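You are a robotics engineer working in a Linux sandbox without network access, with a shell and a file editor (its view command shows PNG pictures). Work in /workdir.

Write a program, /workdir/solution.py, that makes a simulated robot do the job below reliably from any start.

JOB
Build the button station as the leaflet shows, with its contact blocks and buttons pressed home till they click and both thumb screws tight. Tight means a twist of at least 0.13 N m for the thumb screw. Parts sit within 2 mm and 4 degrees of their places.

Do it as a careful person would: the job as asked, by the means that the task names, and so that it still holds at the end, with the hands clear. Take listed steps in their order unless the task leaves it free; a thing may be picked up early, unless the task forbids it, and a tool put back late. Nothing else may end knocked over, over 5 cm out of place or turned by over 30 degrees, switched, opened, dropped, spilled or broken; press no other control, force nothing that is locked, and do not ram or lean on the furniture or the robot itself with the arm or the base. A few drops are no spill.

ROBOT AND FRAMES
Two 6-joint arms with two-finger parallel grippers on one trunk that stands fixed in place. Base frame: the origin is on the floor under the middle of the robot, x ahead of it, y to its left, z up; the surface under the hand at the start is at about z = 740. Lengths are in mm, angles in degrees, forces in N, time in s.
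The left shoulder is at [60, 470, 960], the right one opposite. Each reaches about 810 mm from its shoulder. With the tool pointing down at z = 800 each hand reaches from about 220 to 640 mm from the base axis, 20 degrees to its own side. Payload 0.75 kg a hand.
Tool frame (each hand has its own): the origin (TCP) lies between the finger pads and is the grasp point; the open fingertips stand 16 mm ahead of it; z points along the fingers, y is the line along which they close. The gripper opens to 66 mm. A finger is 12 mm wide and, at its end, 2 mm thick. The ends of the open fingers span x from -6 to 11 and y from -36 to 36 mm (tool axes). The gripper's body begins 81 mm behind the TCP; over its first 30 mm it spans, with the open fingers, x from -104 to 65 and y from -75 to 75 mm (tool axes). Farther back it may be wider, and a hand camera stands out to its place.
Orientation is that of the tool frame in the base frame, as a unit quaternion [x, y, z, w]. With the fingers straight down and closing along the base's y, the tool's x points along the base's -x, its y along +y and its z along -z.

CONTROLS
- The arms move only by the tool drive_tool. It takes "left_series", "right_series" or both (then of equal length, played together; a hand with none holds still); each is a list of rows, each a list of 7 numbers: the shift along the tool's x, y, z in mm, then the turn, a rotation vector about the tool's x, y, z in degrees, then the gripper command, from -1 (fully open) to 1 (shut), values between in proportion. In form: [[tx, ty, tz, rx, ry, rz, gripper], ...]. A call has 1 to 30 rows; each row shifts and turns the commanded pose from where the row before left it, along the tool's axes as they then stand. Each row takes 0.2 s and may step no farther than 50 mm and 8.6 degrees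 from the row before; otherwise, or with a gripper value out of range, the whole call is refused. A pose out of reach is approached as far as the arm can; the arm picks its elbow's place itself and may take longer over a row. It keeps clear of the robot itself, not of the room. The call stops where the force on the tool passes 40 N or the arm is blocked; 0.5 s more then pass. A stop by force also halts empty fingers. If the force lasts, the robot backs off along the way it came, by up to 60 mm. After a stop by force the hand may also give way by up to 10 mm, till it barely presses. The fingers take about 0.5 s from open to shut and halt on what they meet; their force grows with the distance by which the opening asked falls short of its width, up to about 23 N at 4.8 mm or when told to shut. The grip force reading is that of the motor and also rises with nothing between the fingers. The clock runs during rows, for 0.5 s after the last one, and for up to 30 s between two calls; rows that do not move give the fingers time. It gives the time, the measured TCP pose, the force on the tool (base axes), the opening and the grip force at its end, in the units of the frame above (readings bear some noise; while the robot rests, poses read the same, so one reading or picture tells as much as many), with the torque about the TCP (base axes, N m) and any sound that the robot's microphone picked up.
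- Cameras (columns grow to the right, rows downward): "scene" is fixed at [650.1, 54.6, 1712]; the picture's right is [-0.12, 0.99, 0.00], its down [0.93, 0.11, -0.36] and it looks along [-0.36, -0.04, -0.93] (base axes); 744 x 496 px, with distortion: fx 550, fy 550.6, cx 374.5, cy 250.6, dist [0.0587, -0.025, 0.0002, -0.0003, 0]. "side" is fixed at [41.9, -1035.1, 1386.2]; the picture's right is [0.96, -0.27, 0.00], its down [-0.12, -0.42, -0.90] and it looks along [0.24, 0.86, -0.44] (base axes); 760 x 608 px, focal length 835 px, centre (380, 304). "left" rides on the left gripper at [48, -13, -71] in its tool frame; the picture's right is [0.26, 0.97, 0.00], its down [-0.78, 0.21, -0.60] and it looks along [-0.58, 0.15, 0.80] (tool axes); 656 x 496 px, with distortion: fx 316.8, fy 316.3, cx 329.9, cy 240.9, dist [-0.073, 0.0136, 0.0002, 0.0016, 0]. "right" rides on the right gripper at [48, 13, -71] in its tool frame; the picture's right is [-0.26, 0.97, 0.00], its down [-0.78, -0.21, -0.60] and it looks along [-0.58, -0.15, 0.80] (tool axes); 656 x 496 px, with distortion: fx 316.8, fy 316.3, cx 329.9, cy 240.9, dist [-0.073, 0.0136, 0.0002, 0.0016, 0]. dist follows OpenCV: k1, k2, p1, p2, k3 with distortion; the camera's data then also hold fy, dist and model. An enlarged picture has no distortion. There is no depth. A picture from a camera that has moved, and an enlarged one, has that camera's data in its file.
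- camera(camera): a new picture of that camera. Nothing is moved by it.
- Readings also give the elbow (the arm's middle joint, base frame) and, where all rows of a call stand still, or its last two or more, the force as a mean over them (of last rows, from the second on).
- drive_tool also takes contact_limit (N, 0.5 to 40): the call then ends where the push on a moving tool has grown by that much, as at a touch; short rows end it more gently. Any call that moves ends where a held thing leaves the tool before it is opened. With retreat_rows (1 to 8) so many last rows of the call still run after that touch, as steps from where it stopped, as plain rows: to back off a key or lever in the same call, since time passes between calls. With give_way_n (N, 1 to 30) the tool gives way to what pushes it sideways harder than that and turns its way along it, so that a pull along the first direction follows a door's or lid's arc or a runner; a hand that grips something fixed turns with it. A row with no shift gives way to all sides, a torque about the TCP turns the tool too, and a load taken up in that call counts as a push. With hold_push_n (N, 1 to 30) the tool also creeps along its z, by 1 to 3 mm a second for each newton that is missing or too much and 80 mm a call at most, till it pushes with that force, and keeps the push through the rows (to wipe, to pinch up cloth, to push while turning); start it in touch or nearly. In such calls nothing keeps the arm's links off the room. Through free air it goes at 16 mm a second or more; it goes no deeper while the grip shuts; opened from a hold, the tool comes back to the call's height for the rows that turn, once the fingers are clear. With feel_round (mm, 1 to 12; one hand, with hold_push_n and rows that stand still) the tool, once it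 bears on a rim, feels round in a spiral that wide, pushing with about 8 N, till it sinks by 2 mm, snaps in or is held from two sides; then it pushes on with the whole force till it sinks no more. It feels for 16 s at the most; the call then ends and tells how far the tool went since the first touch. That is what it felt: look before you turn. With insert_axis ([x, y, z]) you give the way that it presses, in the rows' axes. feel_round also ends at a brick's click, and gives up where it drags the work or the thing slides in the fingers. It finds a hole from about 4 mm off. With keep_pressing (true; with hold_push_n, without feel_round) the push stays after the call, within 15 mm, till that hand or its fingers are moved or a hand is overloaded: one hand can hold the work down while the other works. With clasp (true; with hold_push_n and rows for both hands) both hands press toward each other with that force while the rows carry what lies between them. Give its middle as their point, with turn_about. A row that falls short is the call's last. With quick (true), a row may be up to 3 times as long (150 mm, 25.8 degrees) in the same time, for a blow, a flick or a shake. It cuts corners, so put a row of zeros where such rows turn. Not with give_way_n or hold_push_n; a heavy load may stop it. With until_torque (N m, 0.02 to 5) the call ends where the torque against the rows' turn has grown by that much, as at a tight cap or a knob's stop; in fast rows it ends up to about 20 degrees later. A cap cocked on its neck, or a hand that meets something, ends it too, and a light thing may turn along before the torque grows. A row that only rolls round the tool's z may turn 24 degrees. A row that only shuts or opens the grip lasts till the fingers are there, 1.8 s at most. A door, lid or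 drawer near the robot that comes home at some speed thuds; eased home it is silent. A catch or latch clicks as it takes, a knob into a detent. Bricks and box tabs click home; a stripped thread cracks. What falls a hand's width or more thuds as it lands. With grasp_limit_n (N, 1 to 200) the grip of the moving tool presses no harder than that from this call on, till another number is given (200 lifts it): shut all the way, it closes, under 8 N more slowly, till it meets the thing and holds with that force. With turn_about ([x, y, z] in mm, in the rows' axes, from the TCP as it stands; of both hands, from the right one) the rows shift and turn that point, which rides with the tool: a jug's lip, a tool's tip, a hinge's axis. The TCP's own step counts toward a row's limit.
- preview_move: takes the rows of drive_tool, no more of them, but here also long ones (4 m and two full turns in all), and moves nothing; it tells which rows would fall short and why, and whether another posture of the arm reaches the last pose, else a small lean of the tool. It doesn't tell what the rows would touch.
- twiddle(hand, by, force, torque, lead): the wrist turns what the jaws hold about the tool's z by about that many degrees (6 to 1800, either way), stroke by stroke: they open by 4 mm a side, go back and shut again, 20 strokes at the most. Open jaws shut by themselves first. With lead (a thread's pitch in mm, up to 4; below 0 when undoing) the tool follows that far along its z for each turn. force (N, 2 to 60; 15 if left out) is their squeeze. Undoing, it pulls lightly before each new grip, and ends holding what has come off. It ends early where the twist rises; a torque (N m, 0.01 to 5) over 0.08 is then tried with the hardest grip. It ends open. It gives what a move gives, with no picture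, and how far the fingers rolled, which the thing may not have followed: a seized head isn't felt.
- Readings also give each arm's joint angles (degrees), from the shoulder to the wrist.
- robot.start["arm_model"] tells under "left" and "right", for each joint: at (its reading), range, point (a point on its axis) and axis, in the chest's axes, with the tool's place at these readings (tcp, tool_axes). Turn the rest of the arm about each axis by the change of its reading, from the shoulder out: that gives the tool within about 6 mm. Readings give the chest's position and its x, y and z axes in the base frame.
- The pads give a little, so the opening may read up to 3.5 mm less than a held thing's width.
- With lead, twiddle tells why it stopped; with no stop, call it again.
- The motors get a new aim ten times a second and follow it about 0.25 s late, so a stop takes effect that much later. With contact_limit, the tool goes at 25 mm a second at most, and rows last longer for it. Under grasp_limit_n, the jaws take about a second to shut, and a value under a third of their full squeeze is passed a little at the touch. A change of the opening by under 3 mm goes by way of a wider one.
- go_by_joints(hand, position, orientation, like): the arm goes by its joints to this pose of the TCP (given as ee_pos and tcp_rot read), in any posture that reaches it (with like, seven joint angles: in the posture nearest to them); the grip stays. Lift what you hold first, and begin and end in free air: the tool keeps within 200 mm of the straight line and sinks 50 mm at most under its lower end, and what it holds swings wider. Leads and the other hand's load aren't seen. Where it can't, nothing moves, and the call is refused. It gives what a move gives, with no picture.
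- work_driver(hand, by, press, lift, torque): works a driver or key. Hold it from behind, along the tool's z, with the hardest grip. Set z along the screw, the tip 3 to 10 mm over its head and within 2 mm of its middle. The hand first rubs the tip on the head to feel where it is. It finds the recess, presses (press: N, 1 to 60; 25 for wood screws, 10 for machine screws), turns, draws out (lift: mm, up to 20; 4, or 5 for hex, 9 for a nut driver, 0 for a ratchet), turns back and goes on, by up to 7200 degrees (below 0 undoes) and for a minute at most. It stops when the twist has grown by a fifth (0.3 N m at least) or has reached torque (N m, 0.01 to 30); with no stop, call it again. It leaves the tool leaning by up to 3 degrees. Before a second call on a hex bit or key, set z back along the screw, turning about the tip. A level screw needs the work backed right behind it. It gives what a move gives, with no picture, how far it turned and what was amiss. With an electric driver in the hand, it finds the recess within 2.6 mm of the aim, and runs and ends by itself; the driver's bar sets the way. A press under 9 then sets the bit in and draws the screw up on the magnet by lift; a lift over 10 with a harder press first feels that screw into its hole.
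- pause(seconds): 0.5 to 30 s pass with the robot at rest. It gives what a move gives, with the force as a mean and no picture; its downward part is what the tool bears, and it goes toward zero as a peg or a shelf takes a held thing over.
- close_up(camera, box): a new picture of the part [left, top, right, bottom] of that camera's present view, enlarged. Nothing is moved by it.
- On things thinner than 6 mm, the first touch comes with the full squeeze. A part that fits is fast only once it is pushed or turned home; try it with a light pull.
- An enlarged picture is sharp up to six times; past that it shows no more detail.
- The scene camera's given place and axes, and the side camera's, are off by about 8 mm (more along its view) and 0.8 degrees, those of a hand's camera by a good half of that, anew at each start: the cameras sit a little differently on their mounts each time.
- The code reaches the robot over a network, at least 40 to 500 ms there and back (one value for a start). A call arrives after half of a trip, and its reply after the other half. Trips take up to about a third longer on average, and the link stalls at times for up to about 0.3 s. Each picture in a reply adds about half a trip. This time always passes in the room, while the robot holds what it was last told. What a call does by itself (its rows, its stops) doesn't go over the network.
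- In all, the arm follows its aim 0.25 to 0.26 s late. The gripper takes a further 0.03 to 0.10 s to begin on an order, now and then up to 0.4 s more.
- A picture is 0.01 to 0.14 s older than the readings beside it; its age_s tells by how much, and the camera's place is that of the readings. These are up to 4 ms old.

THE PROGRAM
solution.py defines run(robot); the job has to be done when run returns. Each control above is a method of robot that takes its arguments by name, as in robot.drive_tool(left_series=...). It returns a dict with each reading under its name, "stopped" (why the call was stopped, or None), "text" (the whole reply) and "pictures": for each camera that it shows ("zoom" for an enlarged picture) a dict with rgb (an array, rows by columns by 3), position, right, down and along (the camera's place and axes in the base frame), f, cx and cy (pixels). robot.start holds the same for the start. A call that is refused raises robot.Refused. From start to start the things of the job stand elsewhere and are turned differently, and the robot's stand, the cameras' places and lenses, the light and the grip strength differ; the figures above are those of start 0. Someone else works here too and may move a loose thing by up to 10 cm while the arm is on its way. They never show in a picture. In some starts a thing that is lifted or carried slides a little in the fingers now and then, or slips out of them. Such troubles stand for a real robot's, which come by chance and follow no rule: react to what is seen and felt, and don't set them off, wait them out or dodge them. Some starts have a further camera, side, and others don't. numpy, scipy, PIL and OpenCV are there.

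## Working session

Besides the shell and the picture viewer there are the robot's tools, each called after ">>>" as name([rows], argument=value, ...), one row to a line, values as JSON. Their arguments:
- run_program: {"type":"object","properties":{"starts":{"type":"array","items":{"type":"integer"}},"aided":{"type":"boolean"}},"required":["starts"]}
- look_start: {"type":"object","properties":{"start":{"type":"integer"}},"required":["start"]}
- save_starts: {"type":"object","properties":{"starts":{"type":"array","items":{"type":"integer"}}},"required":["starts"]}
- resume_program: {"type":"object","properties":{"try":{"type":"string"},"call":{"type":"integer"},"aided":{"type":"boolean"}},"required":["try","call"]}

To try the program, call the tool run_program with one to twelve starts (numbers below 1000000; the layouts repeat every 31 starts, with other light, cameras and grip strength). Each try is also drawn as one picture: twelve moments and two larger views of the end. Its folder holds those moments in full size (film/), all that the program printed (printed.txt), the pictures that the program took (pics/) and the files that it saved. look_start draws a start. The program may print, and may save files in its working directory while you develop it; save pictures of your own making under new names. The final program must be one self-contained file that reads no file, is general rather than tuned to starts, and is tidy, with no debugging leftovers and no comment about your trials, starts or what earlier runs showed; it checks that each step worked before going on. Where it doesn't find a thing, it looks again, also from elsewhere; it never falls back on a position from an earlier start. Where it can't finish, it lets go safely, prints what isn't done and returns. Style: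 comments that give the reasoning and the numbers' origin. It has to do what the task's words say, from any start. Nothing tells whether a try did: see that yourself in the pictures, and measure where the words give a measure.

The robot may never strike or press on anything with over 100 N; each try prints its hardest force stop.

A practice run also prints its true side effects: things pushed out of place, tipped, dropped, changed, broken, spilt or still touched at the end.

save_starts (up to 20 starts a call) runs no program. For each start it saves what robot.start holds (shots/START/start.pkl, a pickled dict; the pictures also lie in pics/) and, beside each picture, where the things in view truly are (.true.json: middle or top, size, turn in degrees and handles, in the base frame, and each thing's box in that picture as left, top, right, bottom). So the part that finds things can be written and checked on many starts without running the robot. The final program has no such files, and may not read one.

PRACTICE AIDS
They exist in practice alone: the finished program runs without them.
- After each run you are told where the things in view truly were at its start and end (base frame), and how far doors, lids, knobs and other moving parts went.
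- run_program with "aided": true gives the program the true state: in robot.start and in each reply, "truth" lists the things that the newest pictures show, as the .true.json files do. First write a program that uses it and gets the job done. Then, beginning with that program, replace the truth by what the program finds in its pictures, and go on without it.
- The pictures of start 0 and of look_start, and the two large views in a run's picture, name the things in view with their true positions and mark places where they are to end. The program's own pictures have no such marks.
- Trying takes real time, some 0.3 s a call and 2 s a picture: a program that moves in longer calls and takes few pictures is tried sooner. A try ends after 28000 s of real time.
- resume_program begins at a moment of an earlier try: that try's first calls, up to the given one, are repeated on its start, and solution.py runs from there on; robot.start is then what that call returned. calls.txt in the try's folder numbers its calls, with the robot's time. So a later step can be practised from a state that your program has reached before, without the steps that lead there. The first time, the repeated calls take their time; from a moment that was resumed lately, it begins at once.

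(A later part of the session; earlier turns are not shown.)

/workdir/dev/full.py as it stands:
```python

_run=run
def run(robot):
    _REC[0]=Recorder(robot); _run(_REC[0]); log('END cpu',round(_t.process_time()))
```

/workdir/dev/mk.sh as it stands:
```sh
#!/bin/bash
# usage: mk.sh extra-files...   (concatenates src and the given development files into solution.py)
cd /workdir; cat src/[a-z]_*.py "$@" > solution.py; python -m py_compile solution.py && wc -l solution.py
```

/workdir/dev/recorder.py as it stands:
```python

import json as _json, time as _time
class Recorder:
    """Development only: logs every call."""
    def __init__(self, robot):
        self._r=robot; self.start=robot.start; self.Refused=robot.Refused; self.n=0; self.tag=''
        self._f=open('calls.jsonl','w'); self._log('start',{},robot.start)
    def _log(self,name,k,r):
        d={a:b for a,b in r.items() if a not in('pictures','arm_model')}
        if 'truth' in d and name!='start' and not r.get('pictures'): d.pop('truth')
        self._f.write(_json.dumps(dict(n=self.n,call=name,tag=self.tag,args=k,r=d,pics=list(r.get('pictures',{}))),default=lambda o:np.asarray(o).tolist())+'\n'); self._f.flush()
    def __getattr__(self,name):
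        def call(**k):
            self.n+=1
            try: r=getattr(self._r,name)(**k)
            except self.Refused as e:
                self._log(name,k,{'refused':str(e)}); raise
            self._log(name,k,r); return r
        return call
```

```bash
cd /workdir; cat src/g_plan.py src/c_kit.py
```

```text
# ----------------------------------------------------------------------------------------------
# Planning: which hand takes a part how, and whether it must be set down and taken anew on the way
# ----------------------------------------------------------------------------------------------

def shell(x, y, z, spacing=16):
    """Points on the outside of a box given by its three ranges."""
    axes = [np.linspace(a, b, int(np.ceil((b - a) / spacing)) + 1) for a, b in (x, y, z)]
    points = np.stack(np.meshgrid(*axes), -1).reshape(-1, 3)
    return points[((points == points.min(0)) | (points == points.max(0))).any(1)]


# The hand in its tool frame: the fingers' rail, the two camera mounts and the wrist.
BODY = np.vstack([shell((-37, 37), (-75, 75), (-111, -81)), shell((-104, -37), (-28, 28), (-125, -93)),
                  shell((37, 65), (-28, 28), (-111, -70)), shell((-45, 45), (-45, 45), (-245, -111), 23)])
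CORNERS = BODY[ConvexHull(BODY).vertices]
# One finger: its wedge, from the tip (s = 0) to 51 mm behind it, and the block behind that.
WEDGE = np.array([[x, y, 16 - 51 * s] for s in (0, 0.1, 0.2, 0.32, 0.45, 0.6, 0.8, 1)
                  for x in np.linspace(-1.8 - 18.2 * s, 8.2 + 10.1 * s, 3 + int(4 * s))
                  for y in (5.1 * s, 1.8 + 22.7 * s)])
TIP, HEEL = WEDGE[WEDGE[:, 2] > 8], shell((-34, 34), (6, 33), (-80, -54), 14)
PLATFORM = [box(90, 640, 0, 833, "black", 90 * X)]
PADS = np.array([3.2, 0, 11])       # where the pads bear on a part
OPEN = 66.0
PLAY = 11.0         # by how much the jaws stand wider than a part when they pass over it


def both_fingers(points, gap):
    side = points + np.multiply.outer(gap / 2, Y)[..., None, :]
    return np.concatenate([side, side * [1, -1, 1]], -2)


class Terrain:
    """The height of everything but one part, on a grid. As nothing overhangs, a hand that is
    clear somewhere can also get there straight from above."""

    CELL, CORNER = 2.0, np.array([0.0, -800.0])

    def __init__(self, world, but=None):
        self.bare = np.full((800, 480), TABLE_Z, np.float32)
        faces = [face for meshes, T in world.fixed() + world.loose(but) + [(PLATFORM, np.eye(4))]
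                 for m in meshes for face in apply(T, m.points)[m.faces[m.normals @ T[2, :3] > 0.01]]]
        for face in sorted(faces, key=lambda f: f[:, 2].max()):
            corners = np.round((face[:, :2] - self.CORNER) / self.CELL * 16).astype(np.int32)
            cv2.fillConvexPoly(self.bare, corners, max(TABLE_Z, face[:, 2].max()), shift=4)
        self.fine, self.wide, self.coarse = (cv2.dilate(self.bare, self.disc(mm)) for mm in (2, 6, 10))
        self.table_edge = world.table_edge

    def disc(self, radius):
        return cv2.getStructuringElement(cv2.MORPH_ELLIPSE, (2 * int(radius / self.CELL) + 1,) * 2)

    def at(self, heights, points):
        i = np.round((points[..., :2] - self.CORNER) / self.CELL).astype(np.int32)
        return heights[np.clip(i[..., 1], 0, 799), np.clip(i[..., 0], 0, 479)]

    def clearance(self, heights, poses, points):
        """For each pose: how high above the heights the lowest of these points is."""
        placed = apply_all(poses, points)
        return (placed[..., 2] - self.at(heights, placed)).min(1)

    def headroom(self, poses, gap, load=()):
        """The same for a hand under way, which allows for a part that is not where it is thought."""
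        points = np.vstack([BODY, both_fingers(WEDGE, gap), both_fingers(HEEL, gap), *load])
        return self.clearance(np.maximum(self.coarse, BOARD_Z + 32), poses, points)

    def spots(self):
        """Level places, and the room (mm) round each; roomy ones that both hands reach come first."""
        step = cv2.morphologyEx(self.bare, cv2.MORPH_GRADIENT, np.ones((3, 3), np.uint8))
        x, y = np.meshgrid(*(c + self.CELL * np.arange(n) for c, n in zip(self.CORNER, self.bare.shape[::-1])))
        level = (step < 1) & (self.bare < BOARD_Z + 1) & (x > self.table_edge + 12)
        room = np.minimum(cv2.distanceTransform(level.astype(np.uint8), cv2.DIST_L2, 5) * self.CELL, 50)
        far = np.hypot(x - shoulder("left")[0], np.abs(y) + shoulder("left")[1])
        merit = np.where((room > 19) & (x < 620) & (np.abs(y) < 480), room - far / 8 + 200, 0)
        found = []
        while merit.max() > 0 and len(found) < 64:
            k = merit.argmax()
            found.append((np.array([x.flat[k], y.flat[k], self.bare.flat[k]]), room.flat[k]))
            merit[np.hypot(x - x.flat[k], y - y.flat[k]) < 42] = 0
        return found


def strain(q):
    """What a posture costs: more toward a stretched elbow, a straight wrist or a joint's end."""
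    margin = np.minimum(q - Q_LOW, Q_HIGH - q).min(-1)
    cost = sum(np.maximum(easy - value, 0) / 5
               for value, easy in ((q[..., 2], 32), (q[..., 4], 26), (margin, 16)))
    return np.where((q[..., 2] > 19) & (q[..., 4] > 9) & (margin > 5), cost, np.inf)


TRANSFER_COST, MAKESHIFT_COST = 9.0, 6.0


def holds(width, point, past, cost, fitting=None, way=0 * Z, pitches=range(-180, 180, 5)):
    """Ways to hold a part, at each pitch about the jaws' line: the tool's pose in the part's frame,
    the width between the jaws, and what it costs for carrying and for putting the part in.

    point lies between the pads, and the fingertips reach `past` it. way turns the jaws' line from
    the part's y. Without `fitting`, a hold only serves to get the part somewhere better.
    """
    return [(shift(point) @ turn(way) @ turn(Y * (180 + pitch)) @ shift([-PADS[0], 0, past - 16]),
             width, cost, fitting(pitch) if fitting else np.inf) for pitch in pitches]


def upright(pitch):
    """A part that is pressed in with a slanted hand would pivot between the pads."""
    return (pitch / 10) ** 2 if abs(pitch) <= 20 else np.inf


def slanted(pitch):
    """A screw goes in best with its shaft slanting toward the hand's camera, which sees the tip."""
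    if not 30 <= abs(pitch) <= 65:
        return np.inf
    return abs(pitch + 48) / 8 if pitch < 0 else 2 + abs(pitch - 55) / 10


def anyhow(pitch):
    return (pitch / 15) ** 2


def makeshifts(*kinds):
    """Holds for a part in a tight corner: (width, height on the axis, way, depths, step of pitch)."""
    return [hold for width, z, way, depths, step in kinds for k, past in enumerate(depths)
            for hold in holds(width, z * Z, past, MAKESHIFT_COST + 3 * k, None, way, range(-180, 180, step))]


GRASPS = {
    # Across the width, the length or the height; or by opposite edges.
    BLOCK: (holds(17.8, 20 * Z, 7, 0, upright) + holds(17.8, 15 * Z, 4, 1, upright)
            + holds(34, 15 * Z, 4, 1, upright, 90 * Z) + holds(30.6, 15.3 * Z, 4, 4, way=90 * X)
            + makeshifts((34, 15, 90 * Z, [-2], 5), (30.6, 15.3, 90 * X, [-2], 5),
                         *((38.4, 15, a * Z, [2], 5) for a in (62.4, -62.4)),
                         *((43.7, 13.8, rotvec(rot(a * Y) @ rot(90 * Z)), [3, -2], 5) for a in (39, -39)))),
    # Held by its bezel, a button goes home with the fingertips still above the cover.
    # Otherwise by the stem, or end to end.
    BUTTON: (holds(28.8, 18.5 * Z, 3, 0, upright)
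             + makeshifts((21.6, 7, 0 * X, [3], 5), (29, 14.5, 90 * X, [1, -4], 360))),
    MUSHROOM: (holds(35.6, 27 * Z, 4, 0, upright)
               + makeshifts((21.4, 7, 0 * X, [3], 5), (37, 18.5, 90 * X, [3, -2], 360))),
    # By the head; otherwise by the shaft, or by the head's faces or opposite rims.
    SCREW: (holds(19.5, 52 * Z, 4, 0, slanted) + holds(19.5, 52 * Z, 1.5, 2, slanted)
            + makeshifts((4.4, 10, 0 * X, [3], 10), (4.4, 32, 0 * X, [3], 10), (15.8, 49.9, 90 * X, [-2.7], 360),
                         (11.8, 51.9, 90 * X, [-6], 360), (22.8, 51.9, 31 * X, [3, 0.5], 10))),
    COVER: [hold for spin in (90, 270) for y in (0, 14, -14, 28, -28)
            for hold in holds(58, [0, y, 24], 6, (y / 12) ** 2, anyhow, spin * Z, range(-35, 36, 5))],
}
# How a part may be set down between two holds.
STAGING = {BLOCK: [0 * X, 90 * X, 90 * Y], BUTTON: [0 * Y, 74 * Y, 90 * Y], MUSHROOM: [0 * Y, 71 * Y, 90 * Y],
           SCREW: [90 * Y], COVER: [0 * Y]}


class Move:
    """One hand takes the part with the tool at `take`, holds it at `grasp` and puts it at `goal`."""

    def __init__(self, side, width, take, grasp, goal, final):
        self.side, self.width, self.take, self.grasp = side, width, take, grasp
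        self.goal, self.final = goal, final


class Planner:
    """Finds the cheapest chain of moves that brings a part to its seat, and gives the first.

    holder: the arm that has the part already, if any.
    """

    def __init__(self, world, part, holder=None):
        self.world, self.part, self.kind, self.holder = world, part, part.kind, holder
        self.terrain = Terrain(world, part)
        rows = GRASPS[self.kind]
        if holder:
            # A hold will do for putting the part in if it is much like one that is known to.
            known = np.array([row[0] for row in rows]) @ shift(PADS)
            unlike = np.abs(self.kind.spins[:, None] @ known - holder.hold @ shift(PADS))
            unlike = (norm(unlike[..., :3, :], axis=-2) @ [12, 12, 12, 1]).min(0)
            fitting = min(row[3] + off for row, off in zip(rows, unlike) if off < 11 or row[3] == np.inf)
            rows = rows + [(holder.hold, holder.gap + 1, 0, fitting)]
        self.grasps, self.widths, self.costs, self.fitting = map(np.array, zip(*rows))

    def cost(self, side, tools, widths):
        """What each of these tool poses costs; infinite where the arm or the room forbids it."""
        offsets, terrain = self.world.x[World.JOINTS[side]], self.terrain
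        cost = strain(inverse(side, tools) - offsets)
        cost += 1.5 * (np.degrees(np.arccos(np.clip(-tools[:, 2, 2], -1, 1))) / 45) ** 2
        possible = np.flatnonzero(np.isfinite(cost))
        for k in np.array_split(possible, len(possible) // 2000 + 1):
            cost[k] += np.where((inverse(side, shift(45 * Z) @ tools[k])[:, 4] > 3)
                                & (terrain.clearance(terrain.coarse, tools[k], CORNERS) > 4), 0, np.inf)
            k = k[np.isfinite(cost[k])]
            gaps = np.minimum(widths + PLAY, OPEN)
            jaws = np.concatenate([both_fingers(TIP, widths[k]), both_fingers(WEDGE, gaps[k])], 1)
            tight, roomy = (terrain.clearance(h, tools[k], jaws) for h in (terrain.fine, terrain.wide))
            # As a last resort a fingertip may graze something, for the arm is soft.
            cost[k] += np.where(tight > -2, 2.5 * (roomy < 0) + 6 * np.maximum(0.9 - tight, 0), np.inf)
            k = k[np.isfinite(cost[k])]
            room = np.minimum(terrain.clearance(terrain.coarse, tools[k], BODY),
                              terrain.clearance(terrain.wide, tools[k], both_fingers(HEEL, gaps[k])))
            cost[k] += np.where(room > 4, np.maximum(20 - room, 0) / 5, np.inf)
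        return cost

    def table(self, poses, slant):
        """The least cost for each pose of the part, hand and grasp, and the spin that has it.

        Only tools that point downward come into question, with jaws that slant less than given.
        """
        spun = poses[:, None] @ self.kind.spins
        up = np.einsum("psi,gij->jpsg", spun[:, :, 2, :3], self.grasps[:, :3, 1:3])
        p, s, g = np.nonzero((up[1] < -0.7 + 0.55 * slant) & (np.abs(up[0]) < slant))
        costs = np.full((len(poses), 2, len(self.grasps), len(self.kind.spins)), np.inf, np.float32)
        for hand, side in enumerate(SIDE):
            costs[p, hand, g, s] = (self.cost(side, spun[p, s] @ self.grasps[g], self.widths[g])
                                    + 8 * np.abs(up[0, p, s, g]))
        return costs.min(3), costs.argmin(3)

    def stages(self, spots):
        """Poses in which the part could lie there clear of everything, and what each costs."""
        kind, terrain = self.kind, self.terrain
        turns = [rot(Z * yaw) @ rot(rest) for rest in STAGING[kind]
                 for yaw in range(0, 1 if kind.round and not rest.any() else 360, 20)]
        low, high = kind.points.min(0), kind.points.max(0)
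        poses = np.array([kind.resting(R, spot[:2] + (R @ (kind.centre - (low + high) / 2))[:2], spot[2])
                          for spot, _ in spots for R in turns])
        under = apply_all(poses, shell(*zip(low, high), 8))
        level = np.ptp(np.c_[terrain.at(terrain.fine, under), terrain.at(terrain.bare, under)], axis=1) < 1
        level &= under[..., 0].min(1) > terrain.table_edge + 15
        # A round part on its side may roll a little.
        rolls = kind.round & (np.abs(poses[:, 2, 2]) < 0.7)
        costs = np.repeat([(50 - room) / 15 for _, room in spots], len(turns)) * (1 + rolls)
        return poses[level], costs[level]

    def takes(self, skews, failed):
        """What it costs to take the part with each hand and grasp, and where the tool then is.

        At the edge of its reach a hand may have to take a part askew; the jaws then turn it.
        """
        kind, centre = self.kind, self.part.pose @ shift(self.kind.centre)
        between = (0, 7.5) if kind.round else (0,)
        poses = np.array([nudge(centre, np.r_[0, 0, 0, v]) @ turn(a * Z) @ shift(-kind.centre)
                          for v in skews for a in between])
        costs, spin = self.table(poses, 0.55)
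        costs += np.repeat([v.any() * (TRANSFER_COST + norm(v) / 3) for v in skews], len(between))[:, None, None]
        tools = poses[:, None, None] @ kind.spins[spin] @ self.grasps
        for move in failed:
            hand = list(SIDE).index(move.side)
            costs[:, hand] += 5 * (np.abs(tools[:, hand] - move.take)[..., :3, :3].max((2, 3)) < 0.3)
        return costs.min(0), np.take_along_axis(tools, costs.argmin(0)[None, ..., None, None], 0)[0]

    def start(self, failed=()):
        if self.holder:
            costs = np.full((2, len(self.grasps)), np.inf)
            costs[list(SIDE).index(self.holder.side), -1] = 0
            return costs, np.tile(self.holder.tool, (*costs.shape, 1, 1))
        costs, tools = self.takes([0 * Z], failed)
        if (costs + self.costs).min() > TRANSFER_COST + 3 and self.kind is not COVER:
            rolls = [0 * X] + [12 * v for v in (X, -X, Y, -Y)] * (self.kind is BLOCK)
            costs, tools = self.takes([yaw * Z + roll for yaw in range(-24, 25, 8) for roll in rolls], failed)
        return costs, tools

    def next_move(self, seat, failed=(), away_from=None):
        """failed: moves that went wrong; the like of them cost more. Gives None if there is no way.

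        With away_from, the part is only to be set down somewhere, clear of those points.
        """
        first, tools = self.start(failed)
        # Makeshift holds are only for the first move, and the best few of them are enough.
        dear = (first + self.costs).min(0)
        keep = (self.costs < MAKESHIFT_COST) | (np.argsort(np.argsort(dear)) < 24) & np.isfinite(dear)
        self.grasps, self.widths, self.costs, self.fitting = (
            v[keep] for v in (self.grasps, self.widths, self.costs, self.fitting))
        first, tools = first[:, keep], tools[:, keep]
        again = np.where(self.costs < MAKESHIFT_COST, 0, np.inf)
        if self.holder:
            again[-1] = np.inf
        poses, extra = seat[None], np.zeros(1)
        table, spin = self.table(poses, 0.55)
        table += self.fitting
        if not np.isfinite(first).any():
            return None
        spots, moves = None, 1
        while True:
            # value[i]: the cost of getting from pose i to the seat, which is pose 0.
            value = np.r_[0, np.full(len(poses) - 1, np.inf)]
            for _ in range(4):
                onward = (table + value[:, None, None]).min(0) + self.costs + again
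                value[1:] = TRANSFER_COST + extra[1:] + (table[1:] + onward).min((1, 2))
            if away_from is not None:
                outline = apply_all(poses, shell(*zip(self.kind.points.min(0), self.kind.points.max(0))))
                near = KDTree(np.array(away_from)[:, :2]).query(outline[..., :2])[0].min(1)
                value = np.where((near > 18) & (value > 0), value + np.maximum(40 - near, 0) / 4, np.inf)
            total = first + table + value[:, None, None] + self.costs
            # More places to set it down are tried as long as the best way is a dear one.
            if total.min() < TRANSFER_COST * moves or spots == []:
                break
            spots = self.terrain.spots() if spots is None else spots
            (stages, dear), spots, moves = self.stages(spots[:8]), spots[8:], moves + 1
            more = (stages, dear, *self.table(stages, 0.2))
            poses, extra, table, spin = (np.concatenate(v) for v in zip((poses, extra, table, spin), more))
        if not np.isfinite(total.min()):
            return None
        k, hand, g = np.unravel_index(total.argmin(), total.shape)
        move = Move(list(SIDE)[hand], self.widths[g], tools[hand, g], self.grasps[g],
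                    poses[k] @ self.kind.spins[spin[k, hand, g]], k == 0)
        move.total = total.min()
        return move


# ----------------------------------------------------------------------------------------------
# The kit and the hand. Sizes were measured on enlarged pictures.
# ----------------------------------------------------------------------------------------------

# The board's frame has the base frame's axes and lies on the floor under the middle of the board.
TABLE_Z, BOARD_Z = 740.0, 748.6
BOARD_HALF = np.array([140.0, 320.0])
TABLE_EDGE = -210.0
POSTS = [np.array([100.0, y, BOARD_Z]) for y in (-170.0, 170.0)]
STATION = np.array([-60.0, 0.0, BOARD_Z])

# The station's frame lies in the middle of the base's underside, with y toward the cable gland.
# The leaflet's order from the gland on is white, green, blue, and red in the yellow ring.
SLOT_Y = {"red": -63.0, "blue": -21.0, "green": 21.0, "white": 63.0}
SCREW_Y = (-101.0, 101.0)
FLOOR, POCKET_TOP, LEDGE, RIM, COVER_TOP = 3.0, 9.7, 16.0, 22.0, 52.0

BOARD = [slab([(*BOARD_HALF, 0, TABLE_Z, "wood"), (*BOARD_HALF, 0, 748.1, "wood"),
               (134.2, 314.2, 0, 748.1, "mat"), (134.2, 314.2, 0, BOARD_Z, "mat"),
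               (0, 0, 0, BOARD_Z, "mat")])]
BOARD += [lathe([(16, 0, "wood"), (16, 3, "wood"), (9, 3, "wood"), (9, 46, "wood"),
                 (3.5, 46, "hole"), (0, 46, "hole")], post) for post in POSTS]
BOARD += [box(hx, hy, 0, 6.9, "wood", STATION + [sx * x, sy * y, 0])
          for hx, hy, x, y in ((4.9, 18.3, 34.8, 108.5), (7.8, 4.9, 22.1, 121.9))
          for sx in (1, -1) for sy in (1, -1)]

BASE = [slab([(29, 116, 5, 0, "rim"), (29, 116, 5, LEDGE, "rim"), (25.5, 112.5, 3, LEDGE, "rim"),
              (25.5, 112.5, 3, RIM, "rim"), (22.4, 109.4, 2, RIM, "inside"),
              (22.4, 109.4, 2, FLOOR, "inside"), (0, 0, 0, FLOOR, "inside")], n=4),
        lathe([(7.5, 0, "black"), (7.5, 13, "black"), (4, 18, "black"), (0, 18, "black")],
              [0, 116, 9], 12, rot(-90 * X))]
BASE += [slab([(20.4, 12.4, 0, FLOOR, "inside"), (20.4, 12.4, 0, POCKET_TOP, "inside"),
               (17.1, 9.1, 0, POCKET_TOP, "inside"), (17.1, 9.1, 0, FLOOR, "inside")], y * Y)
         for y in SLOT_Y.values()]
BASE += [lathe([(6.9, FLOOR, "brass"), (6.9, 21.6, "brass"), (0, 21.6, "brass")], y * Y)
         for y in SCREW_Y]

# The leaflet's frame lies in the middle of its foot; it leans back by 30 degrees. The four
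# largest red dots printed on it serve to find it.
LEAFLET = [Mesh([[[153 * s, y, 265 * s] for s in np.linspace(0, 1, 28)] + [[196, y, 0]]
                 for y in (-210, 210)], ["paper"])]
LEAFLET_DOTS = np.array([[34, -165, 60], [51, -9, 90], [43, 129, 75], [103, 29, 181]])


def block_meshes(colour):
    return [slab([(0, 0, 0, 0, "black"), (17, 8.9, 0, 0, "black"), (17, 8.9, 0, 11.7, colour),
                  (17, 8.9, 0, 27.5, colour), (0, 0, 0, 27.5, colour)]),
            box(3.9, 2.9, 27.5, 30.5, colour),
            *(lathe([(3.07, 28.1, "steel"), (0, 28.1, "steel")], x * X, 12) for x in (-11.1, 11.1))]


def button_meshes(colour):
    return [lathe([(0, 0, "black"), (9.8, 0, "black"), (10.8, 1.5, "black"), (10.8, 14, "steel"),
                   (14.4, 14, "steel"), (14.4, 23, "steel"), (11.7, 23, colour),
                   (11.7, 28.2, colour), (9.7, 28.7, colour), (0, 29, colour)])]


def mushroom_meshes(colour):
    return [lathe([(0, 0, "black"), (9.7, 0, "black"), (10.7, 1.5, "black"), (10.7, 14, "black"),
                   (14.3, 14, "black"), (14.3, 22, colour), (17.8, 22, colour), (17.8, 31.9, colour),
                   (12, 35.2, colour), (0, 37, colour)])]


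def screw_meshes(colour):
    return [lathe([(0, 0, "steel"), (1.4, 0, "steel"), (2.2, 1, "steel"), (2.2, 42, "steel")], n=8),
            lathe([(0, 42, colour), (5.8, 42, colour), (5.8, 46, colour), (9.75, 46, colour),
                   (9.75, 57.8, colour), (0, 57.8, colour)], n=16)]


def cover_meshes(colour):
    def disc(radius, y, paint, z=35.7):
        return lathe([(radius, z, paint), (0, z, paint)], y * Y)
    return ([slab([(29, 116, 5, 0.6, colour), (29, 116, 5, 34.1, colour),
                   (27.5, 114.5, 3.5, 35.6, colour), (0, 0, 0, 35.6, colour)], n=4),
             disc(20.45, SLOT_Y["red"], "yellow", 35.65)]
            + [disc(10.9, y, "hole") for y in SLOT_Y.values()] + [disc(2.75, y, "hole") for y in SCREW_Y])


class Kind:
    """A sort of part. Its frame lies in the middle of its underside, as it sits in the station.

    centre: the point by which it is looked for.
    rests: how it can lie, as (rotation vector, the yaw after which it looks the same again).
    spins: the turns about its own z that leave it as it is.
    """

    def __init__(self, make, colours, centre, rests, spins):
        self.meshes = {colour: make(colour) for colour in colours}
        self.shape = self.meshes[colours[0]]
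        self.points = np.vstack([m.points for m in self.shape])
        self.centre, self.rests = np.array(centre, float), rests
        self.radius = norm(self.points - self.centre, axis=1).max()
        self.spins = np.array([turn(Z * a) for a in spins])
        self.round = len(spins) > 2

    def resting(self, R, xy, z):
        """The pose with this rotation that has its centre over xy and its lowest point at z."""
        return pose(R, [*(xy - (R @ self.centre)[:2]), z - (self.points @ R[2]).min()])

    def likest(self, T, other):
        """Of the poses that look the same as T, the one turned least from another."""
        if self.round:
            return pose(align(other[:3, 2], T[:3, 2]) @ other[:3, :3], T[:3, 3])
        return max(T @ self.spins, key=lambda S: S[:3, 0] @ other[:3, 0])


EVERY_WAY = range(0, 360, 15)
BLOCK = Kind(block_meshes, list(SLOT_Y), 15 * Z,
             [(0 * X, 180), (90 * X, 360), (90 * Y, 360), (180 * X, 180)], (0, 180))
BUTTON = Kind(button_meshes, ["blue", "green", "white"], 18 * Z,
              [(0 * Y, 1), (74 * Y, 360), (180 * Y, 1)], EVERY_WAY)
MUSHROOM = Kind(mushroom_meshes, ["red"], 22 * Z, [(0 * Y, 1), (71 * Y, 360), (163 * Y, 360)], EVERY_WAY)
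SCREW = Kind(screw_meshes, ["black"], 52 * Z, [(90 * Y, 360), (80 * Y, 360), (180 * Y, 1)], EVERY_WAY)
COVER = Kind(cover_meshes, ["cover"], [0, SLOT_Y["red"], 35], [(0 * X, 360)], (0,))


def finger_meshes(sign):
    """A finger's wedge, and the part behind it. Its tip touches the plane y = 0."""
    def loft(*sections):
        rings = [np.array([(x1, y0, z), (x1, y1, z), (x0, y1, z), (x0, y0, z)])[::sign] * [1, sign, 1]
                 for z, x0, x1, y0, y1 in sections]
        return [Mesh(rings + [np.tile(rings[-1].mean(0), (4, 1))], ["finger"] * len(rings))]
    return (loft((-35, -20, 18.3, 5.1, 24.5), (16, -1.8, 8.2, 0, 1.8)),
            loft((-80, -34, 30, 6, 33), (-54, -34, 34, 6, 33), (-40, -22.5, 20.5, 5.2, 27.5),
                 (-33.5, -20.2, 18.7, 4.6, 24.5)))


FINGERS = {sign: finger_meshes(sign) for sign in (1, -1)}
# Where each hand's camera is said to sit, in its tool frame.
MOUNT = {side: pose(Rotation.from_matrix([[-0.2567 * s, -0.7753, -0.5771], [0.9665, -0.206 * s, -0.1531 * s],
                                          [0, -0.597, 0.8022]]).as_matrix(), [47.9, 12.75 * s, -71.4])
         for side, s in SIDE.items()}
```

```bash
cd /workdir; cat src/a_geom.py src/b_mesh.py src/d_vision.py
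```

```text
from contextlib import suppress

import cv2
import numpy as np
from scipy.ndimage import maximum_filter1d
from scipy.optimize import linear_sum_assignment
from scipy.spatial import ConvexHull, KDTree
from scipy.spatial.transform import Rotation

# ----------------------------------------------------------------------------------------------
# Poses (4 x 4 matrices, mm) and the arms' kinematics (degrees)
# ----------------------------------------------------------------------------------------------

X, Y, Z = np.eye(3)
inv = np.linalg.inv
norm = np.linalg.norm


def unit(v):
    return v / (norm(v, axis=-1, keepdims=True) + 1e-12)


def pose(R=None, p=(0, 0, 0)):
    T = np.eye(4)
    if R is not None:
        T[:3, :3] = R
    T[:3, 3] = p
    return T


def rot(v):
    """Rotation matrix of a rotation vector in degrees."""
    return cv2.Rodrigues(np.radians(np.asarray(v, float)))[0]


def rotvec(R):
    return Rotation.from_matrix(R[:3, :3]).as_rotvec(degrees=True)


def turn(v):
    return pose(rot(v))


def shift(p):
    return pose(None, p)


def twist(v):
    """Pose of six numbers: a shift, then a rotation vector."""
    return pose(rot(v[3:6]), v[:3])


def untwist(T):
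    return np.r_[T[:3, 3], rotvec(T)]


def apply(T, points):
    return np.asarray(points, float) @ T[:3, :3].T + T[:3, 3]


def apply_all(poses, points):
    return points @ np.swapaxes(poses[:, :3, :3], 1, 2) + poses[:, None, :3, 3]


def angle(a, b):
    return float(np.degrees(np.arccos(np.clip(unit(a) @ unit(b), -1, 1))))


def heading(v):
    return float(np.degrees(np.arctan2(v[1], v[0])))


def align(a, b):
    """The least rotation that takes direction a to direction b."""
    axis = np.cross(a, b)
    if norm(axis) < 1e-9:
        axis = np.cross(a, X if abs(a[0]) < 0.9 else Y)
    return rot(unit(axis) * angle(a, b))


def frame(y, z, p):
    return pose(np.column_stack([np.cross(y, z), y, z]), p)


def nudge(T, v):
    """T shifted by v[:3] and turned about its own origin by v[3:], both in the outer axes."""
    return pose(rot(v[3:6]) @ T[:3, :3], T[:3, 3] + v[:3])


# Link lengths and joint ranges are those of robot.start["arm_model"], turned back to zero angles.
# The left arm counts its three roll joints the other way round.
SIDE = {"left": -1, "right": 1}
ELBOW_OFFSET, UPPER_ARM, FOREARM, HAND_LENGTH = 59.55, 300.0, 300.0, 199.74
Q_LOW = np.array([-175, -104, 2, -175, -105, -175.0])
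Q_HIGH = np.array([175, 70, 178, 175, 126, 175.0])


def shoulder(side):
    return np.array([60.0, -470.0 * SIDE[side], 960.0])


def links(side, q):
    """The frames after each of the six joints; the last one stands at the TCP."""
    s = SIDE[side]
    steps = ((Z * s, shoulder(side)), (Y, 0 * X), (Y, [ELBOW_OFFSET, 0, UPPER_ARM]),
             (Z * s, FOREARM * Z), (Y, 0 * X), (Z * s, HAND_LENGTH * Z))
    T, frames = np.eye(4), []
    for (axis, origin), value in zip(steps, q):
        T = T @ pose(rot(axis * value), origin)
        frames.append(T)
    return frames


def forward(side, q):
    return links(side, q)[-1]


def inverse(side, T):
    """Joint angles for one tool pose or many, elbow up and wrist bent down; NaN out of reach."""
    s = SIDE[side]
    x, y, z = np.moveaxis(T[..., :3, 3] - HAND_LENGTH * T[..., :3, 2] - shoulder(side), -1, 0)
    upper, bend = np.hypot(ELBOW_OFFSET, UPPER_ARM), np.arctan2(ELBOW_OFFSET, UPPER_ARM)
    c = (x * x + y * y + z * z - upper ** 2 - FOREARM ** 2) / (2 * upper * FOREARM)
    e = np.arccos(np.where(np.abs(c) <= 1, c, np.nan))
    swing = np.arctan2(y, x)
    lift = (np.arctan2(np.hypot(x, y), z) - bend
            - np.arctan2(FOREARM * np.sin(e), upper + FOREARM * np.cos(e)))
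    (cs, cp), (ss, sp) = np.cos([swing, lift + e + bend]), np.sin([swing, lift + e + bend])
    # The tool's axes as seen from the forearm give the wrist's three angles.
    u, v, w = (np.einsum("i...,...ij->j...", np.array(axis), T[..., :3, :3])
               for axis in ((cs * cp, ss * cp, -sp), (-ss, cs, 0 * cs), (cs * sp, ss * sp, cp)))
    return np.degrees(np.stack([s * swing, lift, e + bend, s * np.arctan2(v[2], u[2]),
                                np.arccos(np.clip(w[2], -1, 1)), s * np.arctan2(w[1], -w[0])], -1))


# ----------------------------------------------------------------------------------------------
# Shapes: meshes of four-sided faces, which serve to predict what a camera sees
# ----------------------------------------------------------------------------------------------

# How each material looks on an upward face, with the table's grey scaled to 0.75.
PAINT = {
    "table": (0.75, 0.75, 0.75), "mat": (0.41, 0.51, 0.59), "wood": (0.72, 0.60, 0.44),
    "rim": (0.72, 0.74, 0.76), "inside": (0.53, 0.54, 0.55), "brass": (0.60, 0.46, 0.18),
    "cover": (0.92, 0.91, 0.90), "yellow": (0.90, 0.76, 0.18), "hole": (0.25, 0.27, 0.29),
    "black": (0.17, 0.17, 0.18), "steel": (0.70, 0.70, 0.73), "finger": (0.15, 0.15, 0.16),
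    "white": (0.90, 0.89, 0.89), "green": (0.24, 0.62, 0.31), "blue": (0.22, 0.36, 0.72),
    "red": (0.78, 0.20, 0.18), "paper": (0.90, 0.89, 0.88),
}
MATERIALS = list(PAINT)
COLOURS = np.array(list(PAINT.values()))


class Mesh:
    """A surface through rings of equally many points; paints[k] covers ring k to ring k + 1."""

    def __init__(self, rings, paints):
        rings = np.asarray(rings, float)
        count, n = rings.shape[:2]
        self.points = rings.reshape(-1, 3)
        band, i = np.divmod(np.arange((count - 1) * n), n)
        j = (i + 1) % n
        self.faces = np.stack([band * n + i, band * n + j, band * n + n + j, band * n + n + i], 1)
        c = self.points[self.faces]
        self.normals = unit(np.cross(c[:, 2] - c[:, 0], c[:, 3] - c[:, 1]))
        self.paint = np.array([MATERIALS.index(p) for p in paints])[band]
        face = np.arange(len(band))
        # An edge is (point, point, face, face); on an open border both faces are the same.
        edges = np.vstack([
            np.stack([*self.faces.T[[0, 1]], face, np.where(band > 0, face - n, face)], 1),
            np.stack([*self.faces.T[[3, 2]], face, face], 1)[-n:],
            np.stack([*self.faces.T[[1, 2]], face, band * n + j], 1)])
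        self.edges = edges[norm(self.points[edges[:, 0]] - self.points[edges[:, 1]], axis=1) > 1e-6]
        a, b = self.edges[:, 2], self.edges[:, 3]
        self.sharp = ((a == b) | (self.paint[a] != self.paint[b])
                      | ((self.normals[a] * self.normals[b]).sum(1) < 0.6))
        self.centre = (self.points.min(0) + self.points.max(0)) / 2
        self.radius = norm(self.points - self.centre, axis=1).max()


def lathe(profile, at=(0, 0, 0), n=24, axes=np.eye(3)):
    """A turned shape. The profile's (radius, z, paint) run outward below and inward on top."""
    a = np.arange(n) * 2 * np.pi / n
    # The corners lie a little outside the circle, so that the sides straddle it.
    circle = np.stack([np.cos(a), np.sin(a), 0 * a], 1) * 2 / (1 + np.cos(np.pi / n))
    return Mesh([(circle * r + z * Z) @ axes.T + at for r, z, _ in profile],
                [p[2] for p in profile[:-1]])


def slab(profile, at=(0, 0, 0), n=1):
    """The same for rectangles: (half x, half y, corner radius, z, paint), n points a corner."""
    a = np.radians(np.add.outer([0, 90, 180, 270], np.linspace(0, 90, n))).ravel()
    signs = np.repeat([[1, 1], [-1, 1], [-1, -1], [1, -1]], n, axis=0)
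    arc = np.stack([np.cos(a), np.sin(a)], 1)
    return Mesh([np.c_[signs * [hx - r, hy - r] + r * arc, np.full(4 * n, z)] + at
                 for hx, hy, r, z, _ in profile], [p[4] for p in profile[:-1]])


def box(hx, hy, z0, z1, paint, at=(0, 0, 0)):
    return slab([(0, 0, 0, z0, paint), (hx, hy, 0, z0, paint), (hx, hy, 0, z1, paint),
                 (0, 0, 0, z1, paint)], at)


def cast(items, rays):
    """What each ray from the camera meets first: depth, item number, paint and normal.

    items are (meshes, pose in the camera's frame); rays have z = 1.
    """
    depth = np.full(len(rays), np.inf)
    owner, paint = np.full(len(rays), -1), np.zeros(len(rays), int)
    normal = np.zeros((len(rays), 3))
    ways = unit(rays)
    for k, (meshes, T) in enumerate(items):
        for m in meshes:
            c = apply(T, m.centre)
            gap = c @ c - m.radius ** 2
            near = np.arange(len(rays)) if gap < 0 else np.flatnonzero(ways @ c > np.sqrt(gap))
            if not len(near):
                continue
            corners, normals = apply(T, m.points)[m.faces], m.normals @ T[:3, :3].T
            offsets = (corners[:, 0] * normals).sum(1)
            front = np.flatnonzero(offsets < -1e-6)
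            if not len(front):
                continue
            corners, own = corners[front].astype(np.float32), rays[near].astype(np.float32)
            # A ray meets a face if it lies inside the four planes through the eye and its sides.
            walls = np.cross(corners, np.roll(corners, -1, 1) - corners)
            inside = own @ walls[:, 0].T <= 0
            for side in (1, 2, 3):
                inside &= own @ walls[:, side].T <= 0
            i, f = np.nonzero(inside)
            i, f = near[i], front[f]
            d = offsets[f] / np.minimum((rays[i] * normals[f]).sum(1), -1e-9)
            order = np.argsort(-d)
            order = order[d[order] < depth[i[order]]]
            i, f = i[order], f[order]
            depth[i], owner[i], paint[i], normal[i] = d[order], k, m.paint[f], normals[f]
    return depth, owner, paint, normal


# ----------------------------------------------------------------------------------------------
# Pictures, and fitting the shapes' edges to them
# ----------------------------------------------------------------------------------------------

class Picture:
    """A picture without distortion, its colours scaled by the camera's gain."""

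    def __init__(self, data, gain=None):
        self.f, self.c = float(data["f"]), np.array([data["cx"], data["cy"]]) - 0.5
        self.told = pose(np.column_stack([data["right"], data["down"], data["along"]]),
                         data["position"])
        self.told[:3, :3] = Rotation.from_matrix(self.told[:3, :3]).as_matrix()
        self.pose = self.told
        rgb = np.asarray(data["rgb"], np.float32) / 255
        self.size = np.array(rgb.shape[1::-1])
        self.valid = np.ones(rgb.shape[:2], np.uint8)
        if "dist" in data:
            K = np.array([[self.f, 0, self.c[0]], [0, self.f, self.c[1]], [0, 0, 1]])
            lens = K * [[1, 1, 1], [1, data.get("fy", self.f) / self.f, 1], [1, 1, 1]]
            maps = cv2.initUndistortRectifyMap(lens, np.asarray(data["dist"], float), None, K,
                                               tuple(self.size.tolist()), cv2.CV_32FC1)
            rgb = cv2.remap(rgb, *maps, cv2.INTER_CUBIC, borderMode=cv2.BORDER_REPLICATE)
            self.valid = cv2.remap(self.valid, *maps, cv2.INTER_NEAREST)
        self.raw = np.maximum(rgb, 0)
        self.set_gain(np.ones(3) if gain is None else gain)

    def set_gain(self, gain):
        self.gain = gain
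        self.rgb = cv2.GaussianBlur(self.raw / gain.astype(np.float32), (0, 0), 0.7)

    def project(self, points):
        return points[..., :2] / np.maximum(points[..., 2:], 1.0) * self.f + self.c

    def pixel(self, points):
        return self.project(apply(inv(self.pose), points))

    def rays(self, uv):
        return np.concatenate([(uv - self.c) / self.f, np.ones_like(uv[..., :1])], -1)

    def contains(self, uv, margin=3):
        return np.all((uv > margin) & (uv < self.size - 1 - margin), -1)

    def at(self, uv, image=None):
        """Colours at pixel positions (rows by columns by 2)."""
        return cv2.remap(self.rgb if image is None else image, uv.astype(np.float32), None,
                         cv2.INTER_LINEAR, borderMode=cv2.BORDER_REPLICATE)

    def look(self, paint, normal):
        """The colour to expect: the light comes from above, so sides are darker than tops."""
        shade = 0.65 + 0.35 * np.maximum(normal @ self.pose[2, :3], -0.4)
        return np.minimum(COLOURS[paint] * shade[..., None], 1 / self.gain)

    def draw(self, items, uv):
        """For a grid of pixels: the number of the item seen there, its paint and its normal."""
        _, owner, paint, normal = cast(items, self.rays(uv.reshape(-1, 2)))
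        normal[owner < 0] = self.pose[2, :3]
        return owner.reshape(uv.shape[:2]), paint.reshape(uv.shape[:2]), normal.reshape(*uv.shape[:2], 3)

    def grid(self, step):
        return np.stack(np.meshgrid(*(np.arange(step / 2, n - 1, step) for n in self.size)), -1)

    def on_level(self, uv, z):
        """Where the rays through these pixels meet the height z; far off if they never do."""
        ways = self.rays(uv) @ self.pose[:3, :3].T
        return self.pose[:3, 3] + ways * (z - self.pose[2, 3]) / np.minimum(ways[..., 2:], -0.02)


def mismatch(seen, expected):
    """How unlike two colours are, in squared standard deviations.

    Shade changes brightness by a third or so, but hardly the shares of red, green and blue.
    """
    seen, expected = seen + 0.06, expected + 0.06
    a, b = seen.sum(-1, keepdims=True), expected.sum(-1, keepdims=True)
    return ((seen / a - expected / b) ** 2).sum(-1) / 0.05 ** 2 + np.log(a / b)[..., 0] ** 2 / 0.33 ** 2


class Edges:
    """Points on the visible edges of some items, with the colours expected on either side."""

    def __init__(self, picture, items, used, spacing):
        owners, local, ways = [], [], []
        for k in used:
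            meshes, T = items[k]
            eye = inv(T)[:3, 3]
            for m in meshes:
                facing = ((eye - m.points[m.faces[:, 0]]) * m.normals).sum(1) > 0
                a, b = facing[m.edges[:, 2]], facing[m.edges[:, 3]]
                e = m.edges[(a != b) | (a & m.sharp)]
                p, way = m.points[e[:, 0]], m.points[e[:, 1]] - m.points[e[:, 0]]
                ends = apply(T, np.stack([p, p + way]))
                reach = np.maximum(ends[..., 2].mean(0), 60)
                length = norm(np.cross(unit(ends.mean(0)), ends[1] - ends[0]), axis=1)
                # Spread the points evenly along the edges laid end to end.
                run = np.r_[0, np.cumsum(length * picture.f / reach)]
                s = np.arange(spacing / 2, run[-1], spacing)
                i = np.searchsorted(run, s) - 1
                local.append(p[i] + way[i] * ((s - run[i]) / np.diff(run)[i])[:, None])
                ways.append(unit(way[i]))
                owners.append(np.full(len(i), k))
        self.owner, self.local = np.concatenate(owners), np.vstack(local)
        points = self.points(items)
        uv = picture.project(points)
        way = unit(picture.project(self.points(items, np.vstack(ways) * 0.1)) - uv)
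        keep = np.flatnonzero(picture.contains(uv, 5) & (points[:, 2] > 15))
        uv, z, across = uv[keep], points[keep, 2], way[keep, ::-1] * [1, -1]
        probes = np.vstack([uv - 1.8 * across, uv + 1.8 * across])
        depth, owner, paint, normal = cast(items, picture.rays(probes))
        normal[owner < 0] = picture.pose[2, :3]
        sides = picture.look(paint, normal).reshape(2, -1, 3)
        depth, owner = depth.reshape(2, -1), owner.reshape(2, -1)
        # An edge is hidden if something else is nearer on one side, or its own item on both.
        nearer = depth < z - 1.5 - 4 * z / picture.f
        hidden = nearer.all(0) | (nearer & (owner != self.owner[keep])).any(0)
        step = sides[1] - sides[0]
        good = ~hidden & (norm(step, axis=1) > 0.12)
        # Which of two faces of one paint is the lighter depends on shadows.
        self.either = ((paint[:len(z)] == paint[len(z):]) & (owner[0] == owner[1]))[good]
        self.owner, self.local = self.owner[keep][good], self.local[keep][good]
        self.across, self.sides, self.step = across[good], sides[:, good], step[good]
        self.picture, self.depth = picture, z[good]

    def points(self, items, offset=0):
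        T = np.array([item[1] for item in items])[self.owner]
        return np.einsum("nij,nj->ni", T[:, :3, :3], self.local + offset) + T[:, :3, 3]

    def pixels(self, items):
        return self.picture.project(self.points(items))

    def match(self, uv, reach, tolerance):
        """Search across each edge for the step in colour; gives its offset and a weight."""
        s = np.arange(-reach - 4, reach + 5)
        line = uv[:, None] + s[:, None] * self.across[:, None]
        beside = self.across[:, None, ::-1] * [1.5, -1.5]
        colour = sum(self.picture.at(line + k * beside) for k in (-1, 0, 1)) / 3
        slope = np.einsum("nsc,nc->ns", colour[:, 2:] - colour[:, :-2], unit(self.step))
        slope = np.where(self.either[:, None], np.maximum(slope, -0.7 * slope), slope)
        before, here, after = slope[:, 2:-4], slope[:, 3:-3], slope[:, 4:-2]
        # The hand's shadow may dim both sides alike, to less than half.
        a, b = colour[:, 1:-7], colour[:, 7:-1]
        dim = np.clip((a + b).sum(-1) / self.sides.sum((0, 2))[:, None], 0.45, 1)[..., None]
        unlike = mismatch(a, dim * self.sides[0][:, None]) + mismatch(b, dim * self.sides[1][:, None])
        strength = np.clip(here / (0.2 * dim[..., 0] * norm(self.step, axis=1)[:, None] + 0.015), 0, 1)
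        quality = strength ** 2 / (1 + (unlike / tolerance) ** 2) * ((here >= before) & (here > after))
        quality *= self.picture.contains(line[:, 4:-4])
        merit = quality * np.sqrt(np.abs(here)) * np.exp(-(s[4:-4] / reach) ** 2)
        i, best = np.arange(len(uv)), merit.argmax(1)
        a, b, c = before[i, best], here[i, best], after[i, best]
        return s[4:-4][best] + 0.5 * (c - a) / np.maximum(2 * b - a - c, 1e-6), quality[i, best]


class Fit:
    """Finds n numbers x so that the items of place(x) line up with the pictures.

    place(x) gives for each picture a list of (meshes, pose in the camera's frame). The first
    `used` of them are fitted and the others only hide them or lie behind. x is scaled so that 1 is
    what each number may well be off by; that keeps what a picture cannot tell near its guess.
    """

    def __init__(self, pictures, place, n, used=1, spacing=7, tolerance=7):
        self.pictures, self.place, self.used, self.spacing = pictures, place, used, spacing
        self.tolerance = tolerance      # of the colours' mismatch
        self.x = np.zeros(n)
        self.support, self.count, self.information = 0.0, 0, np.eye(n)

    def edges(self, spacing):
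        return [Edges(p, items, range(self.used), spacing)
                for p, items in zip(self.pictures, self.place(self.x))]

    def linear(self, edges):
        """Where the edge points show, and how they move with x."""
        def pixels(x):
            return np.vstack([e.pixels(items) for e, items in zip(edges, self.place(x))])
        uv = pixels(self.x)
        return uv, np.stack([pixels(self.x + 0.01 * d) - uv for d in np.eye(len(self.x))], 2) * 100

    def search(self, rounds=5, tries=600):
        """For a poor guess: try many x on blurred gradients, narrowing round the best ones."""
        rng = np.random.default_rng(0)
        picture, spread = self.pictures[0], np.eye(len(self.x))
        for _ in range(rounds):
            e = self.edges(self.spacing * 2)[0]
            if len(e.owner) < 8:
                break
            uv, J = self.linear([e])
            pick = rng.permutation(len(uv))[:220]
            steps = rng.multivariate_normal(0 * self.x, spread, tries)
            moves = np.einsum("nik,tk->tni", J[pick], steps)
            blur = float(np.clip(0.25 * moves.std(), 1.0, 6.0))
            soft = cv2.GaussianBlur(picture.rgb, (0, 0), blur)
            spots = uv[pick] + moves
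            a, b = (picture.at(spots + k * 1.3 * blur * e.across[pick], soft) for k in (-1, 1))
            agree = np.clip(((b - a) * e.step[pick]).sum(-1) / (e.step[pick] ** 2).sum(-1), -0.1, 0.5)
            unlike = mismatch(a, e.sides[0, pick]) + mismatch(b, e.sides[1, pick])
            score = (agree / (1 + unlike / 10) * picture.contains(spots)).mean(1)
            score *= np.exp(-0.01 * ((self.x + steps) ** 2).sum(1))
            best = steps[np.argsort(-score)[:tries // 25]]
            self.x = self.x + best[:5].mean(0)
            spread = np.cov(best.T) + 0.1 * spread
        return self

    def refine(self, reaches=(10, 5, 3)):
        """Robust least squares on the edges found within a shrinking reach (pixels)."""
        for reach in reaches:
            edges = [e for e in self.edges(self.spacing)]
            self.count = sum(len(e.owner) for e in edges)
            if self.count < 6:
                self.support = 0.0
                break
            uv, J = self.linear(edges)
            parts = np.split(uv, np.cumsum([len(e.owner) for e in edges])[:-1])
            found = [e.match(p, reach, self.tolerance) for e, p in zip(edges, parts) if len(p)]
            offset, quality = (np.concatenate(v) for v in zip(*found))
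            A = np.einsum("ni,nik->nk", np.vstack([e.across for e in edges]), J)
            # An edge is good to half a pixel, and the shapes to a fifth of a millimetre.
            sigma = np.concatenate([np.hypot(0.5, 0.2 * e.picture.f / e.depth) for e in edges])
            step = 0 * self.x
            for width in np.geomspace(reach, 1.5, 6):
                miss = offset - A @ step
                weight = quality / (1 + (miss / np.maximum(width, 1.5 * sigma)) ** 2) ** 2
                # Neighbouring points err alike, so each counts for a quarter only.
                W = A.T * (0.25 * weight / sigma ** 2)
                self.information = W @ A + np.eye(len(step))
                step = np.linalg.solve(self.information, W @ offset - self.x)
            self.x = self.x + step
            self.support = float(weight.mean())
            self.detail = edges, uv + J @ step, offset - A @ step, weight
        return self
```

```bash
cd /workdir; dev/mk.sh dev/recorder.py dev/devkit.py dev/full.py
```

```text
2199 solution.py
```

>>> run_program(starts=[65,63,74])

```text
start 65: the program ran to its end; ended at 1090 s after 549 calls; force stops 0; side effects: none; picture: runs/025_start65/film.png
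truly, at the start (base frame, mm): station cover middle [530.0, -30.0, 767.0], turned -90.0 degrees; white contact block middle [303.0, 302.0, 755.0], turned -59.0 degrees; green contact block middle [293.0, -107.0, 755.0], turned -81.0 degrees; blue contact block middle [610.0, 67.0, 760.0], turned -100.0 degrees; red contact block middle [523.0, 182.0, 764.0], turned 106.0 degrees; white button middle [592.0, -283.0, 763.0], turned -2.0 degrees; green button middle [398.0, -257.0, 763.0], turned 138.0 degrees; blue button middle [471.0, -224.0, 763.0], turned -56.0 degrees; red button middle [395.0, -183.0, 767.0], turned 33.0 degrees; thumb screw middle [418.0, 130.0, 759.0], turned -38.0 degrees; thumb screw middle [339.0, -235.0, 759.0], turned 51.0 degrees; station base middle [395.0, -21.0, 760.0], turned -90.0 degrees; station kit board middle [455.0, -30.0, 767.0], turned -90.0 degrees; button station leaflet middle [765.0, -5.0, 873.0], turned -82.0 degrees
truly, at the end (base frame, mm): station cover middle [395.0, -30.0, 783.0], turned -90.0 degrees; white contact block middle [395.0, 33.0, 768.0], turned 90.0 degrees; green contact block middle [395.0, -9.0, 768.0], turned 90.0 degrees; blue contact block middle [395.0, -51.0, 768.0], turned 90.0 degrees; red contact block middle [395.0, -93.0, 768.0], turned 90.0 degrees; white button middle [396.0, 33.0, 802.0], turned 61.0 degrees; green button middle [395.0, -9.0, 801.0], turned 143.0 degrees; blue button middle [395.0, -51.0, 802.0], turned -127.0 degrees; red button middle [395.0, -93.0, 805.0], turned 1.0 degrees; thumb screw middle [395.0, 71.0, 788.0], turned 41.0 degrees; thumb screw middle [395.0, -131.0, 788.0], turned -12.0 degrees
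The button station is built.

start 63: the program ran to its end; ended at 1121 s after 638 calls; force stops 0; side effects: none; picture: runs/025_start63/film.png
truly, at the start (base frame, mm): station cover middle [585.0, 8.0, 767.0], turned -112.0 degrees; white contact block middle [405.0, 276.0, 764.0], turned 12.0 degrees; green contact block middle [517.0, 239.0, 764.0], turned -159.0 degrees; blue contact block middle [382.0, 165.0, 764.0], turned 177.0 degrees; red contact block middle [389.0, -28.0, 764.0], turned -169.0 degrees; white button middle [563.0, -249.0, 763.0], turned -164.0 degrees; green button middle [400.0, -155.0, 763.0], turned -151.0 degrees; blue button middle [303.0, -281.0, 754.0], turned -77.0 degrees; red button middle [490.0, -264.0, 767.0], turned 56.0 degrees; thumb screw middle [630.0, 171.0, 759.0], turned -38.0 degrees; thumb screw middle [612.0, -205.0, 759.0], turned -175.0 degrees; station base middle [445.0, 29.0, 760.0], turned -90.0 degrees; station kit board middle [505.0, 20.0, 767.0], turned -90.0 degrees
truly, at the end (base frame, mm): station cover middle [444.0, 20.0, 783.0], turned -90.0 degrees; white contact block middle [444.0, 83.0, 768.0], turned -90.0 degrees; green contact block middle [444.0, 41.0, 768.0], turned -90.0 degrees; blue contact block middle [444.0, -1.0, 768.0], turned 90.0 degrees; red contact block middle [444.0, -43.0, 768.0], turned 90.0 degrees; white button middle [444.0, 83.0, 801.0], turned 116.0 degrees; green button middle [444.0, 41.0, 802.0], turned 25.0 degrees; blue button middle [444.0, -1.0, 802.0], turned -64.0 degrees; red button middle [444.0, -43.0, 806.0], turned 36.0 degrees; thumb screw middle [444.0, 121.0, 788.0], turned 51.0 degrees; thumb screw middle [444.0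, -81.0, 789.0], turned -124.0 degrees
The button station is built.

start 74: the program ran to its end; ended at 3931 s after 1833 calls; force stops 0; side effects: none; picture: runs/025_start74/film.png
truly, at the start (base frame, mm): station cover middle [500.0, 18.0, 767.0], turned -100.0 degrees; white contact block middle [317.0, 37.0, 764.0], turned -109.0 degrees; green contact block middle [610.0, 74.0, 760.0], turned 87.0 degrees; blue contact block middle [504.0, 248.0, 764.0], turned -80.0 degrees; red contact block middle [417.0, 266.0, 764.0], turned -105.0 degrees; white button middle [384.0, -184.0, 763.0], turned 70.0 degrees; green button middle [251.0, -102.0, 754.0], turned 98.0 degrees; blue button middle [587.0, -242.0, 763.0], turned 19.0 degrees; red button middle [467.0, -400.0, 756.0], turned 10.0 degrees; thumb screw middle [653.0, -184.0, 750.0], turned -158.0 degrees; thumb screw middle [532.0, -233.0, 759.0], turned -166.0 degrees; station base middle [395.0, 29.0, 760.0], turned -90.0 degrees; station kit board middle [455.0, 20.0, 767.0], turned -90.0 degrees
truly, at the end (base frame, mm): station cover middle [394.0, 22.0, 783.0], turned -90.0 degrees; white contact block middle [394.0, 85.0, 768.0], turned 90.0 degrees; green contact block middle [394.0, 43.0, 768.0], turned -90.0 degrees; blue contact block middle [393.0, 1.0, 768.0], turned 90.0 degrees; red contact block middle [393.0, -41.0, 768.0], turned -90.0 degrees; white button middle [393.0, 83.0, 807.0], turned -10.0 degrees; green button middle [394.0, 43.0, 802.0], turned 116.0 degrees; blue button middle [394.0, 1.0, 802.0], turned 73.0 degrees; red button middle [394.0, -41.0, 805.0], turned -112.0 degrees; thumb screw middle [394.0, 123.0, 788.0], turned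 167.0 degrees; thumb screw middle [393.0, -79.0, 788.0], turned 49.0 degrees
Given up: too much went wrong.
Not done: white button.
```

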